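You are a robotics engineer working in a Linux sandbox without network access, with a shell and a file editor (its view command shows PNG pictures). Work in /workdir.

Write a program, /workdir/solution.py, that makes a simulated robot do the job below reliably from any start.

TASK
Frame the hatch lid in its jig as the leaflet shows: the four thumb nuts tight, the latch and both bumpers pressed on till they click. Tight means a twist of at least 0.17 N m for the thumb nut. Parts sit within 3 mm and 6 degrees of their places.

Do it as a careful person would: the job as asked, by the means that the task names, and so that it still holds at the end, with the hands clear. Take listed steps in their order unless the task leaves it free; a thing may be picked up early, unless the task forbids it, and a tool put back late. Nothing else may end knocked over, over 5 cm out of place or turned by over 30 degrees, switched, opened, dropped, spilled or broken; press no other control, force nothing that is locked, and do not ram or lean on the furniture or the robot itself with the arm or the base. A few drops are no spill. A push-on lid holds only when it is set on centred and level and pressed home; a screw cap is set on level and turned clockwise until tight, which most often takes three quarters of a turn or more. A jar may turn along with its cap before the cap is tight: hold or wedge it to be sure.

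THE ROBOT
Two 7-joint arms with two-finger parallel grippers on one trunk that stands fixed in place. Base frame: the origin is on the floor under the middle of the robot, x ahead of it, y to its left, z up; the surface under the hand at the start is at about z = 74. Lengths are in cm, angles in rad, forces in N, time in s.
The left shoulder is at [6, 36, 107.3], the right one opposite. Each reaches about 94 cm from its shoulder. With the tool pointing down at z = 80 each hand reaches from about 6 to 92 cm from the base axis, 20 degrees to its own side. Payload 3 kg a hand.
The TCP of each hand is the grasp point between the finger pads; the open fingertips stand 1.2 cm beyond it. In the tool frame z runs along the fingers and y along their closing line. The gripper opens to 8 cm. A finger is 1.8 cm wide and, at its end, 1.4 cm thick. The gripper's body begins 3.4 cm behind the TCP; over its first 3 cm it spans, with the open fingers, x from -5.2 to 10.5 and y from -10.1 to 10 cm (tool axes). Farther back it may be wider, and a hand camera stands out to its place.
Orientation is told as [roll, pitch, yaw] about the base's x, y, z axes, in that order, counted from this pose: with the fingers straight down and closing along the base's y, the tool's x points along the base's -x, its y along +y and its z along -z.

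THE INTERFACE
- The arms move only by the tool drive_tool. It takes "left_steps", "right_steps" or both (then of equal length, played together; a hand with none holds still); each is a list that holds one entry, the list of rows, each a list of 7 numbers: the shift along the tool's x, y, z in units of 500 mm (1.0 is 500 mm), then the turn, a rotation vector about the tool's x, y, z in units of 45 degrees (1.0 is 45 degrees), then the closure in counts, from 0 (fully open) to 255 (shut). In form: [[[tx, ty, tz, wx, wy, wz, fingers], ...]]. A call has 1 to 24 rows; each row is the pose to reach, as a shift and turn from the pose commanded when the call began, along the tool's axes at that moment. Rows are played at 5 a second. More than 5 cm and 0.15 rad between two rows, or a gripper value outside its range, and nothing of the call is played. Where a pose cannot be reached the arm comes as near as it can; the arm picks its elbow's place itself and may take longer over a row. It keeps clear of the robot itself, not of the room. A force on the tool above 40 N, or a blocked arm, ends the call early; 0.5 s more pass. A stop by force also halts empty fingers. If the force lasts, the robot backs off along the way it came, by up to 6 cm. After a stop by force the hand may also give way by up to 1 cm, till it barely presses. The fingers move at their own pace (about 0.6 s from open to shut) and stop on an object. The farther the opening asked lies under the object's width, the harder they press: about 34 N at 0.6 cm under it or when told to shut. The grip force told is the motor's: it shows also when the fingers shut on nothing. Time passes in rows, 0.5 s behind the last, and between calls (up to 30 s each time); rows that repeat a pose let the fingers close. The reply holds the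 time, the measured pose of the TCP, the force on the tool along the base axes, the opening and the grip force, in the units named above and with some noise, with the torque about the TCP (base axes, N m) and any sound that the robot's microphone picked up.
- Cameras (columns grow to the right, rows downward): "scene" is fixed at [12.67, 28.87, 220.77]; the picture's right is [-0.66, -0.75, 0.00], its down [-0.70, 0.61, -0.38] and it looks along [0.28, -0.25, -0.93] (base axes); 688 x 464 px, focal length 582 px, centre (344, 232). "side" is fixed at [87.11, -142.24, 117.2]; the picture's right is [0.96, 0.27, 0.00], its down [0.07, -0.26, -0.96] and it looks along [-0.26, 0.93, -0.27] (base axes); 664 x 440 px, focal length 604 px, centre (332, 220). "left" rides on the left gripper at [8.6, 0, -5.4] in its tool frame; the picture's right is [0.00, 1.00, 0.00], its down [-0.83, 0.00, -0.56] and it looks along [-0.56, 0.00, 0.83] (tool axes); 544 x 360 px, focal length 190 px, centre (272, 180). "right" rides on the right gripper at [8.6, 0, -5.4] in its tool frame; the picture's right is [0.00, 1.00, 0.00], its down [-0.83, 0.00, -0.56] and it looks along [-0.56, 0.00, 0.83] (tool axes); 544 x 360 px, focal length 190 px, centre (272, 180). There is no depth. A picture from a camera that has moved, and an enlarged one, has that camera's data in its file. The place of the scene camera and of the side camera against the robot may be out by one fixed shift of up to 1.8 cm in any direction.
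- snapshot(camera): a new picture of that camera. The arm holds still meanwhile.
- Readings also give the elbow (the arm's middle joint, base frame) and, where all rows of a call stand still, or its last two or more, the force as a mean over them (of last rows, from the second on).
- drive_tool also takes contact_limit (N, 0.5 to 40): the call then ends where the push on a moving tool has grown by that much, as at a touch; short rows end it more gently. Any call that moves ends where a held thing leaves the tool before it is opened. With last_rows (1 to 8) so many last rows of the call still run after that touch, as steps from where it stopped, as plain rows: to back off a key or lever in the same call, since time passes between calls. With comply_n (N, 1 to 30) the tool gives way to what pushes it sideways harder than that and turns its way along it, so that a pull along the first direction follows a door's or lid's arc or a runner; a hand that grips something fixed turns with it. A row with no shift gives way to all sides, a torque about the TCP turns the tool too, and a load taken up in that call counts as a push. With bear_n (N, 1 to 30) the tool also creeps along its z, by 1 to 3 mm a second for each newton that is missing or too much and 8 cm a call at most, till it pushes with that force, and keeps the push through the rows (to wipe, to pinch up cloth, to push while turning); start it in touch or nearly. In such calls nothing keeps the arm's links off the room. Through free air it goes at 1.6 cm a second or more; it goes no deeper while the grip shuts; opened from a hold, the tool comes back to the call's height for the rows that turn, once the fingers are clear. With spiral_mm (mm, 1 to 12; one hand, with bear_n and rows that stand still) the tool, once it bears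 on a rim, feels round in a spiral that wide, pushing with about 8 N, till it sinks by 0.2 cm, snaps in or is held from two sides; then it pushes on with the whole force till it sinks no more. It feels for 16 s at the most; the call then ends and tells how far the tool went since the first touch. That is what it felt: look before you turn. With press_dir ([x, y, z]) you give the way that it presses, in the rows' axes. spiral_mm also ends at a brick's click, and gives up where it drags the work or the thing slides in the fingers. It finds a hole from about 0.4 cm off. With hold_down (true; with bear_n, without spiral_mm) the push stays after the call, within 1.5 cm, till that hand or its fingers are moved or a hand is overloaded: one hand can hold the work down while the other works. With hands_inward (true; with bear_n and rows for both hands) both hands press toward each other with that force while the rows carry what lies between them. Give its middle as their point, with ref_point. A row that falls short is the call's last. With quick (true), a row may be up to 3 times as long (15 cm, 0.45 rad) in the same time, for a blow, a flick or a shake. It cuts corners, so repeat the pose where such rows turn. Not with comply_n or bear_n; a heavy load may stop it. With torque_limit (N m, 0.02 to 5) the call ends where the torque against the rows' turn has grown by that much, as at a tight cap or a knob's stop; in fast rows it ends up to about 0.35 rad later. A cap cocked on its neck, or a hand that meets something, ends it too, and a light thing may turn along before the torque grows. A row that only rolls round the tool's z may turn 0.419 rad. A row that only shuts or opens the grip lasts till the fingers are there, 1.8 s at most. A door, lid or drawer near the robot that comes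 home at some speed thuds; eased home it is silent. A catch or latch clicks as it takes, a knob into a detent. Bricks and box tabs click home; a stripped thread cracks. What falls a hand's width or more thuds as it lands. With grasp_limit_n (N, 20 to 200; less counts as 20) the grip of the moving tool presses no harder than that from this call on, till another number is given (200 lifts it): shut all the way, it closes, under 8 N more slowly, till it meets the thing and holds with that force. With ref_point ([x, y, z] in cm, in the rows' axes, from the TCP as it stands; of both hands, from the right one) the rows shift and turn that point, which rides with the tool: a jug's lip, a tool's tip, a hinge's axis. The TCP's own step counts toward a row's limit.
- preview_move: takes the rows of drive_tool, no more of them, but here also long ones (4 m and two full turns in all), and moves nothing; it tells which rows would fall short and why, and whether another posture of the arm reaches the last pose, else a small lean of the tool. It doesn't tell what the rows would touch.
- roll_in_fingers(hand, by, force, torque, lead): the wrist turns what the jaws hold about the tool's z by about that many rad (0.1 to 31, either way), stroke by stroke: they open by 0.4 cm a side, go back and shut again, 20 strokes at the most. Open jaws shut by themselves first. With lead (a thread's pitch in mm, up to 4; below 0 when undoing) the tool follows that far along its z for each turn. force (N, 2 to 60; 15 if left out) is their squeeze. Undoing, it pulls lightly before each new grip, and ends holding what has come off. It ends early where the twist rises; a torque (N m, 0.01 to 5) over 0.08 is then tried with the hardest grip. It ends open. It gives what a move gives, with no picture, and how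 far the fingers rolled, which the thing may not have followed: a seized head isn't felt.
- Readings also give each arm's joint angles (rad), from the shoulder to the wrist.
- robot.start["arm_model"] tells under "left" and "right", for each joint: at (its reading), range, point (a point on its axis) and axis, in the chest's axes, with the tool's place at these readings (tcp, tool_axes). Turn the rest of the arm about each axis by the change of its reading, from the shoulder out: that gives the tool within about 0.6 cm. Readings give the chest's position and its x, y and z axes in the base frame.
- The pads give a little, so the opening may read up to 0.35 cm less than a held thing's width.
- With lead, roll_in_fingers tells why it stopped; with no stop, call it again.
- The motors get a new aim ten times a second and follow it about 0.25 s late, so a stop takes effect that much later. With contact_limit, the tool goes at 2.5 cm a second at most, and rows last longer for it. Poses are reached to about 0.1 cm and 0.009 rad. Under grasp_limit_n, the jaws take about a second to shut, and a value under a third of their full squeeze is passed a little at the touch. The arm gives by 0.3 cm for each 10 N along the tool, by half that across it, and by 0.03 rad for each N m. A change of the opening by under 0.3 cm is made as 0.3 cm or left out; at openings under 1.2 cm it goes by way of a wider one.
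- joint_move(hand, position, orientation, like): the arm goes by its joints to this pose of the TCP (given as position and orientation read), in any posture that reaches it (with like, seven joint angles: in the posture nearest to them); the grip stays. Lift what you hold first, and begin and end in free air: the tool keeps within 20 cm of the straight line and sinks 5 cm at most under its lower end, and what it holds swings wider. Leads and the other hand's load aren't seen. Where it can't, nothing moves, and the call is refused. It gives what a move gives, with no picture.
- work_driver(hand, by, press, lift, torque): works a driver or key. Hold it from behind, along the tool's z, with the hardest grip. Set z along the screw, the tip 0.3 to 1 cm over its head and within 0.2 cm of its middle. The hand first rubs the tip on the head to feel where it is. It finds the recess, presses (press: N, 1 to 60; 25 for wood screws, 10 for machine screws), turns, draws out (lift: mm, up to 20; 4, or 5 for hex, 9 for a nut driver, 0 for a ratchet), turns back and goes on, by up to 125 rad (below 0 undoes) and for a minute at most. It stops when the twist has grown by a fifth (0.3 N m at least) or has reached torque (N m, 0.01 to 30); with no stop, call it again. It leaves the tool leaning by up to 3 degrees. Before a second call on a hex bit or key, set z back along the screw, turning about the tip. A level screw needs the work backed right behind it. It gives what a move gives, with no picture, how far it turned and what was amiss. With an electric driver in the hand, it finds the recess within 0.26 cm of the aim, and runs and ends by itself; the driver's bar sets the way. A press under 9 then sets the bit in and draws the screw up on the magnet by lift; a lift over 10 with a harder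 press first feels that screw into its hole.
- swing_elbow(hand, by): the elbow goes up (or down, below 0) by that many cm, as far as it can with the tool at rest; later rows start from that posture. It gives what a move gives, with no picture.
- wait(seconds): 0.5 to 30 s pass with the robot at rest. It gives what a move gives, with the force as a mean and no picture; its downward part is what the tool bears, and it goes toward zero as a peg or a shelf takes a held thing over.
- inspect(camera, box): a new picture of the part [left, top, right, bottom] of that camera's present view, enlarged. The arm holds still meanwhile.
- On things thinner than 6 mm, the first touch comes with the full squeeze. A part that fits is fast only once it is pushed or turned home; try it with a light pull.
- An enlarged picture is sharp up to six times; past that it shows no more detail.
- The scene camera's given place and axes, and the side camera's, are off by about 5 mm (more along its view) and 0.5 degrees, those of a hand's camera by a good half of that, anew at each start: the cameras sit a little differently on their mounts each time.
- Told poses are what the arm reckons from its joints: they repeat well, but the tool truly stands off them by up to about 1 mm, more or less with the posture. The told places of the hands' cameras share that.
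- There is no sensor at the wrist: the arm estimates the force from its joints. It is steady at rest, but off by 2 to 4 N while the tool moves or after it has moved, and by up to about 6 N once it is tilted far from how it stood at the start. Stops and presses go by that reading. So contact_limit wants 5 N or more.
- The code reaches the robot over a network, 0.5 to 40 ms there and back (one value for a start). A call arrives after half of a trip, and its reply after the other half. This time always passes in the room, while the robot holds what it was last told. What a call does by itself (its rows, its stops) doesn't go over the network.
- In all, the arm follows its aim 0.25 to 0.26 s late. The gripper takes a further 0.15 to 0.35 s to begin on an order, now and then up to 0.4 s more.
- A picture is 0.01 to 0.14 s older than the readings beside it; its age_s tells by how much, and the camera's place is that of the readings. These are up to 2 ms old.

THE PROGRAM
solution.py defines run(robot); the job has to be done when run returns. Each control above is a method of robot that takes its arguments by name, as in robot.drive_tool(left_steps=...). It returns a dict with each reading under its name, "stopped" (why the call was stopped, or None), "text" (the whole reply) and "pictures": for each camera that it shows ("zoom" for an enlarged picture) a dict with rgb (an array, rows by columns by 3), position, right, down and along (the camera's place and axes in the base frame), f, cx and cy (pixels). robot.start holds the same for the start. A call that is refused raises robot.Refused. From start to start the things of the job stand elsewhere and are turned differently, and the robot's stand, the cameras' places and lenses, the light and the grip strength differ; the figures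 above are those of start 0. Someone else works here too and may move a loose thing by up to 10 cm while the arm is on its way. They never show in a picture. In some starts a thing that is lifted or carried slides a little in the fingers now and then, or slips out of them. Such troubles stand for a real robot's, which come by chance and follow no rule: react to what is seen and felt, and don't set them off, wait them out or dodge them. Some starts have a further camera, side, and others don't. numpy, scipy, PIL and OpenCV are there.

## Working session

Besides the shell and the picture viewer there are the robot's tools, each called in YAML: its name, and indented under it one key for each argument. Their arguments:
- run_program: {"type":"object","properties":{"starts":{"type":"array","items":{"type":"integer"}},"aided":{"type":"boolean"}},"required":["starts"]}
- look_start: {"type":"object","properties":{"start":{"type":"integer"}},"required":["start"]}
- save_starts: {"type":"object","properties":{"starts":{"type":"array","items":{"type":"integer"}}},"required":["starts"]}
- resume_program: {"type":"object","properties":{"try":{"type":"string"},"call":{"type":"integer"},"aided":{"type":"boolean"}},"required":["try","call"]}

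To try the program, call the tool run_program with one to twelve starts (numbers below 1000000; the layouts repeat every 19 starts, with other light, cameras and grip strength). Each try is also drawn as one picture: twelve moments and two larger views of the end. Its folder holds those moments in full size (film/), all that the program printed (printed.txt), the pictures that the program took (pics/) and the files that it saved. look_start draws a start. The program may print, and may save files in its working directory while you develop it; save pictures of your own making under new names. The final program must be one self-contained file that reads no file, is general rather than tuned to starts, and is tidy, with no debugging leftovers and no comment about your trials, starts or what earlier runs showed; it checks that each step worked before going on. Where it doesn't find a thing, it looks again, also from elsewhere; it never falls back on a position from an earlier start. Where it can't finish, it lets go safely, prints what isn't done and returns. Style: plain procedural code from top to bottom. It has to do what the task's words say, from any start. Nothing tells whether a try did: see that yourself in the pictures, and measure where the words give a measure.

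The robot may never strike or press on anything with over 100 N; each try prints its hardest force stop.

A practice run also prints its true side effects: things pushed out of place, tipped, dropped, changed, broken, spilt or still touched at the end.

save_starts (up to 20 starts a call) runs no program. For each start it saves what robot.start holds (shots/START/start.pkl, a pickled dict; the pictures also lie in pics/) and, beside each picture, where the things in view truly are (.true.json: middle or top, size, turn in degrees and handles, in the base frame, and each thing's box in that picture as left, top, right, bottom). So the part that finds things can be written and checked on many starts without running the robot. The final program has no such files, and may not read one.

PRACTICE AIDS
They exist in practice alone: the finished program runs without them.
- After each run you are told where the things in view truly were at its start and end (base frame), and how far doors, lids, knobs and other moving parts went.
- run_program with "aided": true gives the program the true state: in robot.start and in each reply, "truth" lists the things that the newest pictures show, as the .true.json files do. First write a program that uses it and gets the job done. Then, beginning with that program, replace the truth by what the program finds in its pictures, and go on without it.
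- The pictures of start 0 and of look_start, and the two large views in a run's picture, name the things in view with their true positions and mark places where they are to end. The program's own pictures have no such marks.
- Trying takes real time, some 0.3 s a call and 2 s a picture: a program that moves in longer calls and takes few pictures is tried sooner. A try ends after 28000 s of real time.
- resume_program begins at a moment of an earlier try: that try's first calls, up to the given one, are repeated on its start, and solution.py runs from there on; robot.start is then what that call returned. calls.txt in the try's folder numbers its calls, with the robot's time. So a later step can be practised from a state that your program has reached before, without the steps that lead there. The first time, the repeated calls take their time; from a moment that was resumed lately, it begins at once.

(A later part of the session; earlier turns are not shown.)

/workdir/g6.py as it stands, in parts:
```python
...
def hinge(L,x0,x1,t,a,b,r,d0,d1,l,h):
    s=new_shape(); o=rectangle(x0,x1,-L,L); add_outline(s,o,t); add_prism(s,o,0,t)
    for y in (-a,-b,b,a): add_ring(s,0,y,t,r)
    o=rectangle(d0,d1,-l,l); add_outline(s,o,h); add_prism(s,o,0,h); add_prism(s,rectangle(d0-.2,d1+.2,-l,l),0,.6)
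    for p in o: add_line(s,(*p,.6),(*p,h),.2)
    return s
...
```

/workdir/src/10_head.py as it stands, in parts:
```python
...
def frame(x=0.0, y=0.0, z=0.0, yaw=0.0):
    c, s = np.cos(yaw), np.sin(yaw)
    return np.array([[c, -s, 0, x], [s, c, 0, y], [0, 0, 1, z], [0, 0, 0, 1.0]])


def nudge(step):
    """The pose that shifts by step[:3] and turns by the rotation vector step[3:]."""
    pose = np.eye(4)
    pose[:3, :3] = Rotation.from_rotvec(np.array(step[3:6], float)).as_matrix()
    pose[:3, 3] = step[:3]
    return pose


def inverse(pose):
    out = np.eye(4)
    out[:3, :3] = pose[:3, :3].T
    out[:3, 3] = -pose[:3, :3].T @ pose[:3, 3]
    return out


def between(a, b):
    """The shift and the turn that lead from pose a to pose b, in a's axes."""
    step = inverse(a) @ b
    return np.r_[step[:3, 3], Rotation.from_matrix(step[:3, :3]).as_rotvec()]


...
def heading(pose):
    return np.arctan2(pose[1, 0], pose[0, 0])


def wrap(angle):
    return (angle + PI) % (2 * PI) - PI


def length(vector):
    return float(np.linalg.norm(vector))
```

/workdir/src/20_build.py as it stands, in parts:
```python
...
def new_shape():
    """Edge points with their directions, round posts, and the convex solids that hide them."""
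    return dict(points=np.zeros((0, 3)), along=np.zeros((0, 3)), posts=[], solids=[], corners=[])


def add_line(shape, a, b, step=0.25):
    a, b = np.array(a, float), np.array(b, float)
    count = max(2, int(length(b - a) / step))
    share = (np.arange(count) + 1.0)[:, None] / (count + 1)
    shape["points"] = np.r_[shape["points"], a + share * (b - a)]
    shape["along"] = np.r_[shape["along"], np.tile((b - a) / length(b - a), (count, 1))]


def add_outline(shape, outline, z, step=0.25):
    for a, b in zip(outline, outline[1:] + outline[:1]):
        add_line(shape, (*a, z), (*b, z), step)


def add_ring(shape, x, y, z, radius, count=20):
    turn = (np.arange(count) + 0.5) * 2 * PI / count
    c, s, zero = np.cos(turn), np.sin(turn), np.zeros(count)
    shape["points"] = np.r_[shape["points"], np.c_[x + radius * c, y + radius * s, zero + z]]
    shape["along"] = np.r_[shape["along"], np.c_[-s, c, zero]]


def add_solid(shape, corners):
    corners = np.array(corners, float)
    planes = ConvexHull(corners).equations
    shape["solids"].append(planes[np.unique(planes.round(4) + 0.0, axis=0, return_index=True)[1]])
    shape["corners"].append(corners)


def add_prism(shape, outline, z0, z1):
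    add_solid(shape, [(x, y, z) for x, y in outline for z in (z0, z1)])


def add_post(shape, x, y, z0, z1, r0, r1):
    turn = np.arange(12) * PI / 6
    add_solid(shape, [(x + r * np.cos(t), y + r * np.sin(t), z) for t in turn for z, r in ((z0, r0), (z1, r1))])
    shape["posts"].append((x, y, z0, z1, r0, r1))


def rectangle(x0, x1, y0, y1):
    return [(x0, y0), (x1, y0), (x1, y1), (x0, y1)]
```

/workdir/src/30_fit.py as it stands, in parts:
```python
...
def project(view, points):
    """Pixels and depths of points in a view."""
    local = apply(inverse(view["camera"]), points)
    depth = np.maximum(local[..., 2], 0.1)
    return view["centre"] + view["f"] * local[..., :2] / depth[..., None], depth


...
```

View /tmp/a.png

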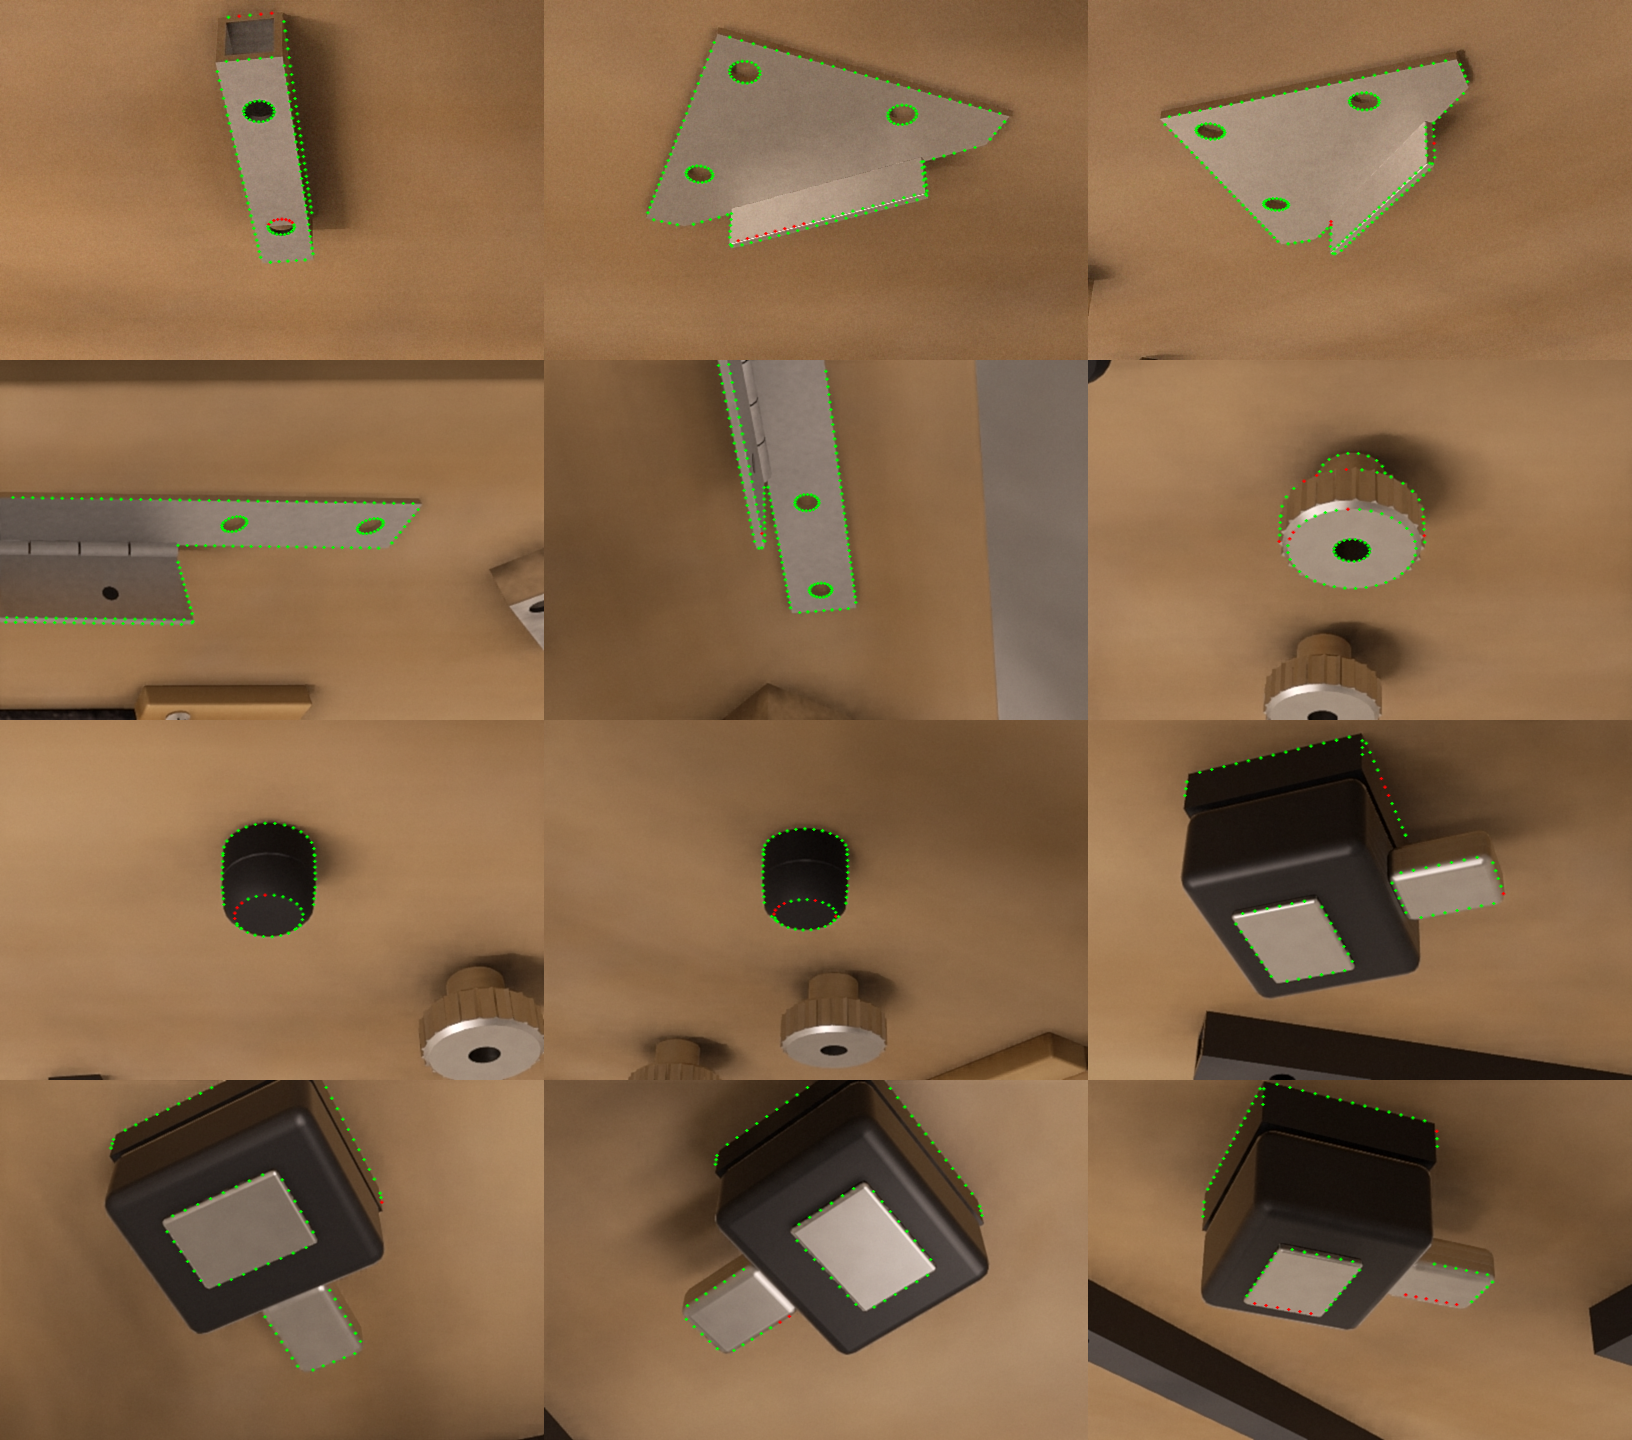

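```bash
cd /workdir; cat > src/25_shapes.py <<'EOF'

# ------------------------------------------------------------------ the parts and the lid
# A part's frame has its origin on its underside, at its middle or its corner hole.

TUBE = 1.27      # side of the square tube
PLATE = 0.25     # thickness of the hinge strip and the gussets
HOLE = 0.31      # radius of the drilled holes
LID_TOP = 0.8    # height of the lid's sheet over the table


def tube_shape(size, hole_at):
    shape, outline = new_shape(), rectangle(-size / 2, size / 2, -TUBE / 2, TUBE / 2)
    add_prism(shape, outline, 0, TUBE)
    add_outline(shape, outline, TUBE)
    add_outline(shape, outline, 0, 0.5)
    for x in (-hole_at, hole_at):
        add_ring(shape, x, 0, TUBE, HOLE)
    for x in (-size / 2, size / 2):
        for y in (-TUBE / 2, TUBE / 2):
            add_line(shape, (x, y, 0), (x, y, TUBE))
    return dict(shape, face=outline, face_z=TUBE)


def bracket_shape():
    shape, k, end = new_shape(), TUBE / 2, 6.0 - TUBE / 2
    outline = [(-k, -k), (end, -k), (end, k), (k, k), (k, end), (-k, end)]
    add_prism(shape, rectangle(-k, end, -k, k), 0, TUBE)
    add_prism(shape, rectangle(-k, k, -k, end), 0, TUBE)
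    add_outline(shape, outline, TUBE)
    add_outline(shape, outline, 0, 0.5)
    for x, y in ((0, 0), (3.6, 0), (0, 3.6)):
        add_ring(shape, x, y, TUBE, HOLE)
    for x, y in outline:
        add_line(shape, (x, y, 0), (x, y, TUBE))
    return dict(shape, face=outline, face_z=TUBE)


def plate_shape(outline, holes, tab, tab_foot, tab_top):
    """A drilled plate with an upright tab: a gusset or the hinge."""
    shape = new_shape()
    add_prism(shape, outline, 0, PLATE)
    add_outline(shape, outline, PLATE, 0.3)
    for x, y in holes:
        add_ring(shape, x, y, PLATE, HOLE)
    add_prism(shape, tab, 0, tab_top)
    add_outline(shape, tab, tab_top, 0.4)
    for x, y in tab:
        add_line(shape, (x, y, tab_foot), (x, y, tab_top))
    return dict(shape, face=outline, face_z=PLATE)


def gusset_shape():
    tab = [((out - along) / 2 ** 0.5, (out + along) / 2 ** 0.5) for out, along in rectangle(4.05, 4.25, -2.5, 2.5)]
    outline = [(-0.8, -0.8), (5.8, -0.8), (5.8, 0.2), (0.2, 5.8), (-0.8, 5.8)]
    return plate_shape(outline, [(0, 0), (3.6, 0), (0, 3.6)], tab, PLATE, 1.3)


def hinge_shape():
    holes = [(0, y) for y in (-12.9, -9.3, 9.3, 12.9)]
    shape = plate_shape(rectangle(-0.9, 0.9, -13.8, 13.8), holes, rectangle(0.95, 1.15, -8, 8), 0.6, 2.6)
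    add_prism(shape, rectangle(0.8, 1.3, -8, 8), 0, 0.55)
    return shape


def circle(radius):
    return [(radius * np.cos(t), radius * np.sin(t)) for t in np.arange(16) * PI / 8]


def nut_shape():
    shape = new_shape()
    add_post(shape, 0, 0, 0, 1.0, 0.6, 0.6)
    add_post(shape, 0, 0, 1.0, 1.66, 1.24, 1.24)
    for z, radius, count in ((0, 0.6, 20), (1.0, 1.24, 24), (1.77, 1.11, 40), (1.77, HOLE, 24)):
        add_ring(shape, 0, 0, z, radius, count)
    return dict(shape, face=circle(1.2), face_z=1.77)


def bumper_shape():
    shape = new_shape()
    for z0, z1, r0, r1 in ((0, 0.7, 0.82, 0.82), (0.7, 1.23, 0.82, 0.78), (1.23, 1.45, 0.78, 0.6)):
        add_post(shape, 0, 0, z0, z1, r0, r1)
    add_ring(shape, 0, 0, 0, 0.82, 40)
    add_ring(shape, 0, 0, 1.45, 0.6, 24)
    return dict(shape, face=circle(0.88), face_z=0.7)


def latch_shape():
    shape, body = new_shape(), rectangle(-1.7, 1.7, -2, 2)
    plate, tongue = rectangle(-0.6, 1.0, -1.1, 1.1), rectangle(-3.57, -1.75, -0.67, 0.67)
    add_prism(shape, body, 0, 2.68)
    add_outline(shape, body, 0, 0.2)
    for x, y in body:
        add_line(shape, (x, y, 0), (x, y, 0.75), 0.2)
    add_outline(shape, rectangle(-1.63, 1.63, -1.93, 1.93), 2.69, 0.4)
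    add_prism(shape, plate, 2.68, 2.8)
    add_outline(shape, plate, 2.8, 0.12)
    add_prism(shape, tongue, 1.5, 2.24)
    add_outline(shape, tongue, 2.24, 0.3)
    face = [(1.7, -2), (1.7, 2), (-1.7, 2), (-1.7, 0.7), (-3.6, 0.7), (-3.6, -0.7), (-1.7, -0.7), (-1.7, -2)]
    return dict(shape, face=face, face_z=2.0)


def lid_shape():
    """The sheet with its pins; x points to the hinge side, and z counts from the sheet's top."""
    shape, outline = new_shape(), rectangle(-9.89, 9.89, -13.89, 13.89)
    add_prism(shape, outline, -LID_TOP, 0)
    add_outline(shape, outline, 0, 0.3)
    pins = [(-5.8, y, 0.8) for y in (-1.1, 1.1)]
    for a, b in itertools.product((-1, 1), repeat=2):
        pins += [(8.9 * a, 12.9 * b, 2.58), (8.9 * a, 9.3 * b, 1.8), (5.3 * a, 12.9 * b, 1.8),
                 (8.9 * a, 5.0 * b, 2.0 if a < 0 else 1.15), (2.0 * a, 12.9 * b, 1.15), (6.0 * a, 4.5 * b, 1.15)]
    for x, y, top in pins:
        radius, tip = (0.295, 0.2) if top > 2.5 else (0.255, 0.122)
        add_post(shape, x, y, 0, top - 0.19, radius, radius)
        add_post(shape, x, y, top - 0.19, top, radius, tip)
        add_ring(shape, x, y, top, tip, 8)
        add_ring(shape, x, y, 0, radius, 10)
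    return dict(shape, face=outline, face_z=0.0)


def hand_shape(opening):
    """The fingers and the front of the gripper's body, in the tool's frame."""
    shape = new_shape()
    for side in (-1, 1):
        tip = ((-0.02, 1.25), (1.45, 1.25), (-0.02, -1.0), (2.0, -1.0))
        shank = ((0.2, -0.8), (2.3, -0.2), (0.6, -3.6), (4.0, -3.6))
        for half, section in ((1.0, tip), (1.25, shank)):
            add_solid(shape, [(x, side * (opening / 2 + y), z) for x in (-half, half) for y, z in section])
    add_prism(shape, rectangle(-3, 3, -10, 10), -6, -3.3)
    return shape


LID = lid_shape()
SHAPES = {"bracket": bracket_shape(), "short tube": tube_shape(6.9, 2.0), "long tube": tube_shape(14.9, 5.0),
          "rib": tube_shape(16.2, 6.0), "hinge": hinge_shape(), "gusset": gusset_shape(), "nut": nut_shape(),
          "latch": latch_shape(), "bumper": bumper_shape()}

EOF
cat > src/40_motion.py <<'EOF'

# ------------------------------------------------------------------ the arms

HANDS = ("left", "right")
SIDE = {"left": 1, "right": -1}
DOWN = np.diag([-1.0, 1.0, -1.0, 1.0])
state = {}


class Trouble(Exception):
    """A step did not work out."""


def call(control, **arguments):
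    """Works a control of the robot and keeps its readings."""
    reply = getattr(state["robot"], control)(**arguments)
    state["readings"].update({name: value for name, value in reply.items() if name != "pictures"})
    return reply


def reading(hand, name):
    return np.array(state["readings"][f"{hand}_{name}"], float)


def tool(hand):
    pose = np.eye(4)
    pose[:3, :3] = Rotation.from_euler("xyz", reading(hand, "orientation")).as_matrix()
    pose[:3, 3] = reading(hand, "position")
    return pose @ DOWN


def tool_at(x, y, z, yaw=0.0, pitch=0.0):
    return frame(x, y, z, yaw) @ nudge([0, 0, 0, 0, pitch, 0]) @ DOWN


def raised(pose, height):
    return frame(z=height) @ pose


def from_shoulder(hand, point):
    return np.asarray(point)[:3] - state["shoulder"][hand]


def wrist_angles(hand, pose):
    """The tool's lean (a level rotation vector) and its turn about the vertical, as the wrist can take it."""
    axis = np.cross([0, 0, -1], pose[:3, 2])
    lean = axis * np.arcsin(min(length(axis), 1.0)) / max(length(axis), 1e-9)
    yaw = heading(nudge(np.r_[0, 0, 0, -lean]) @ pose @ DOWN)
    arm = from_shoulder(hand, pose[:3, 3])
    middle = np.arctan2(arm[1], arm[0]) - SIDE[hand] * PI / 4
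    return lean, middle + wrap(yaw - middle), wrap(yaw - middle)


def path(hand, start, goal, pace):
    """Poses from start to goal, at most pace cm apart, easing in and out."""
    a, b = (np.r_[pose[:3, 3], wrist_angles(hand, pose)[0], wrist_angles(hand, pose)[1]] for pose in (start, goal))
    steps = max(length(b[:3] - a[:3]) / pace, (length(b[3:6] - a[3:6]) + abs(b[6] - a[6])) / 0.135)
    weights = np.ones(int(np.ceil(steps)) or 1)
    if len(weights) > 2:
        weights = np.r_[0.5, weights[1:], 0.5]
    return [nudge(p[:6]) @ frame(yaw=p[6]) @ DOWN for p in a + np.cumsum(weights)[:, None] / weights.sum() * (b - a)]


def counts(opening):
    return float(np.clip(255 * (1 - opening / 8), 0, 255))


def rows_for(hand, start, poses):
    scale = np.array([50, 50, 50, PI / 4, PI / 4, PI / 4])
    return [[*map(float, between(start, pose) / scale), state["closure"][hand]] for pose in poses]


def play(hand, poses, **options):
    """Drives the tool through the poses; gives the last reply."""
    start = tool(hand)
    for first in range(0, len(poses), 22):
        chunk = poses[first:first + 22]
        reply = call("drive_tool", **{f"{hand}_steps": [rows_for(hand, start, chunk)]}, **options)
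        if reply["stopped"]:
            break
        start = chunk[-1]
    return reply


def move(hand, *goals, pace=4.5, **options):
    poses = [tool(hand)]
    for goal in goals:
        poses += path(hand, poses[-1], goal, pace)
    return play(hand, poses[1:], **options)


def set_fingers(hand, opening, **options):
    state["closure"][hand] = counts(opening)
    return play(hand, [tool(hand)], **options)


# ------------------------------------------------------------------ the hand cameras

def camera_pose(picture):
    pose = np.eye(4)
    pose[:3, :3] = Rotation.from_matrix(np.array([picture["right"], picture["down"], picture["along"]]).T).as_matrix()
    pose[:3, 3] = picture["position"]
    return pose


def take(hand, box):
    """An enlarged picture of a box of the hand's camera, as a view with the camera's corrected pose."""
    picture = call("inspect", camera=hand, box=[float(edge) for edge in box])["pictures"]["zoom"]
    told = camera_pose(picture)
    hand_pose = told @ inverse(state["mount"][hand])
    return dict(rgb=picture["rgb"], f=picture["f"], centre=np.array([picture["cx"], picture["cy"]]),
                camera=told @ state["mount_error"][hand], tool=hand_pose,
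                hand=[(hand_shape(float(reading(hand, "gripper_width"))), hand_pose)])


def views_of(hand, points, zoom=1.0):
    """Views that cover the points, enlarged at least zoom times."""
    lens = state["lens"][hand]
    size = lens["size"]
    pixel, depth = project(dict(lens, camera=tool(hand) @ state["mount"][hand] @ state["mount_error"][hand]), points)
    pixel = np.clip(pixel[depth > 1], 0, size)
    if not len(pixel):
        return []
    low, extent = pixel.min(0), np.ptp(pixel, axis=0) + 1
    tiles = np.ceil(extent / size * zoom - 0.1).clip(1).astype(int)
    box = size * np.clip((extent / tiles / size).max(), 1 / 6, 1)
    views = []
    for tile in itertools.product(*map(range, tiles)):
        corner = np.clip(low + (np.array(tile) + 0.5) * extent / tiles - box / 2, 0, size - box)
        views.append(take(hand, [*corner, *(corner + box)]))
    return views


def begin(robot):
    start = robot.start
    state.update(robot=robot, readings={name: value for name, value in start.items() if name != "pictures"},
                 closure={}, shoulder={}, mount={}, mount_error={}, lens={})
    for hand in HANDS:
        picture = start["pictures"][hand] if hand in start["pictures"] else call("snapshot", camera=hand)["pictures"][hand]
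        state["closure"][hand] = 0.0
        state["shoulder"][hand] = np.array(start["chest position"]) + start["arm_model"][hand]["point"][1]
        state["mount"][hand] = inverse(tool(hand)) @ camera_pose(picture)
        state["mount_error"][hand] = np.eye(4)
        state["lens"][hand] = dict(f=picture["f"], centre=np.array([picture["cx"], picture["cy"]]),
                                   size=np.array(picture["rgb"].shape[1::-1], float))

EOF
cat > build.sh <<'EOF'
#!/bin/bash
# usage: build.sh [extra files appended after src]
cd /workdir; cat src/*.py "$@" > solution.py; python3 -m py_compile solution.py
EOF
chmod +x build.sh; mkdir -p exp; cat > exp/survey.py <<'EOF'
import pickle,time
def run(robot):
    begin(robot); out=[]; t0=time.time()
    def shoot(h,tag):
        for u in (20,188,356):
            for v in (0,111):
                w=take(h,[u,v,u+168,v+111.2]); w.pop('hand'); out.append(dict(w,side=h,tag=tag))
    move('right',tool_at(38,-48,105))
    for h in HANDS:
        s=SIDE[h]
        for x,y in ((46,3*s),(70,3*s),(70,40*s),(46,40*s))[::1 if h=='left' else -1][:4 if h=='left' else 2]:
            r=move(h,tool_at(x,y,109,0,0.3))
            print(h,x,y,r['stopped'],between(tool(h),tool_at(x,y,109,0,0.3)).round(3),reading(h,'joint angles'))
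            shoot(h,(x,y))
    pickle.dump(out,open('survey.pkl','wb')); print(time.time()-t0)
EOF
./build.sh exp/survey.py; python3 - <<'EOF'
import pickle
D=pickle.load(open('/workdir/runs/005_start0/geo.pkl','rb'))
for d in D:
    if d['tag'] in('short',): print(d['q'])
EOF
```

```text
[0.286, 1.251, -0.901, 0.834, 0.717, 1.759, -0.351]
[0.841, 0.778, -0.969, 2.07, 1.267, 0.613, -0.965]
[0.557, 0.883, -0.836, 1.676, 0.778, 0.951, -1.976]
[0.391, 0.812, -0.613, 1.623, 0.56, 0.888, -3.236]
[0.4, 0.632, -0.7, 1.988, 1.199, 0.803, -2.056]
```

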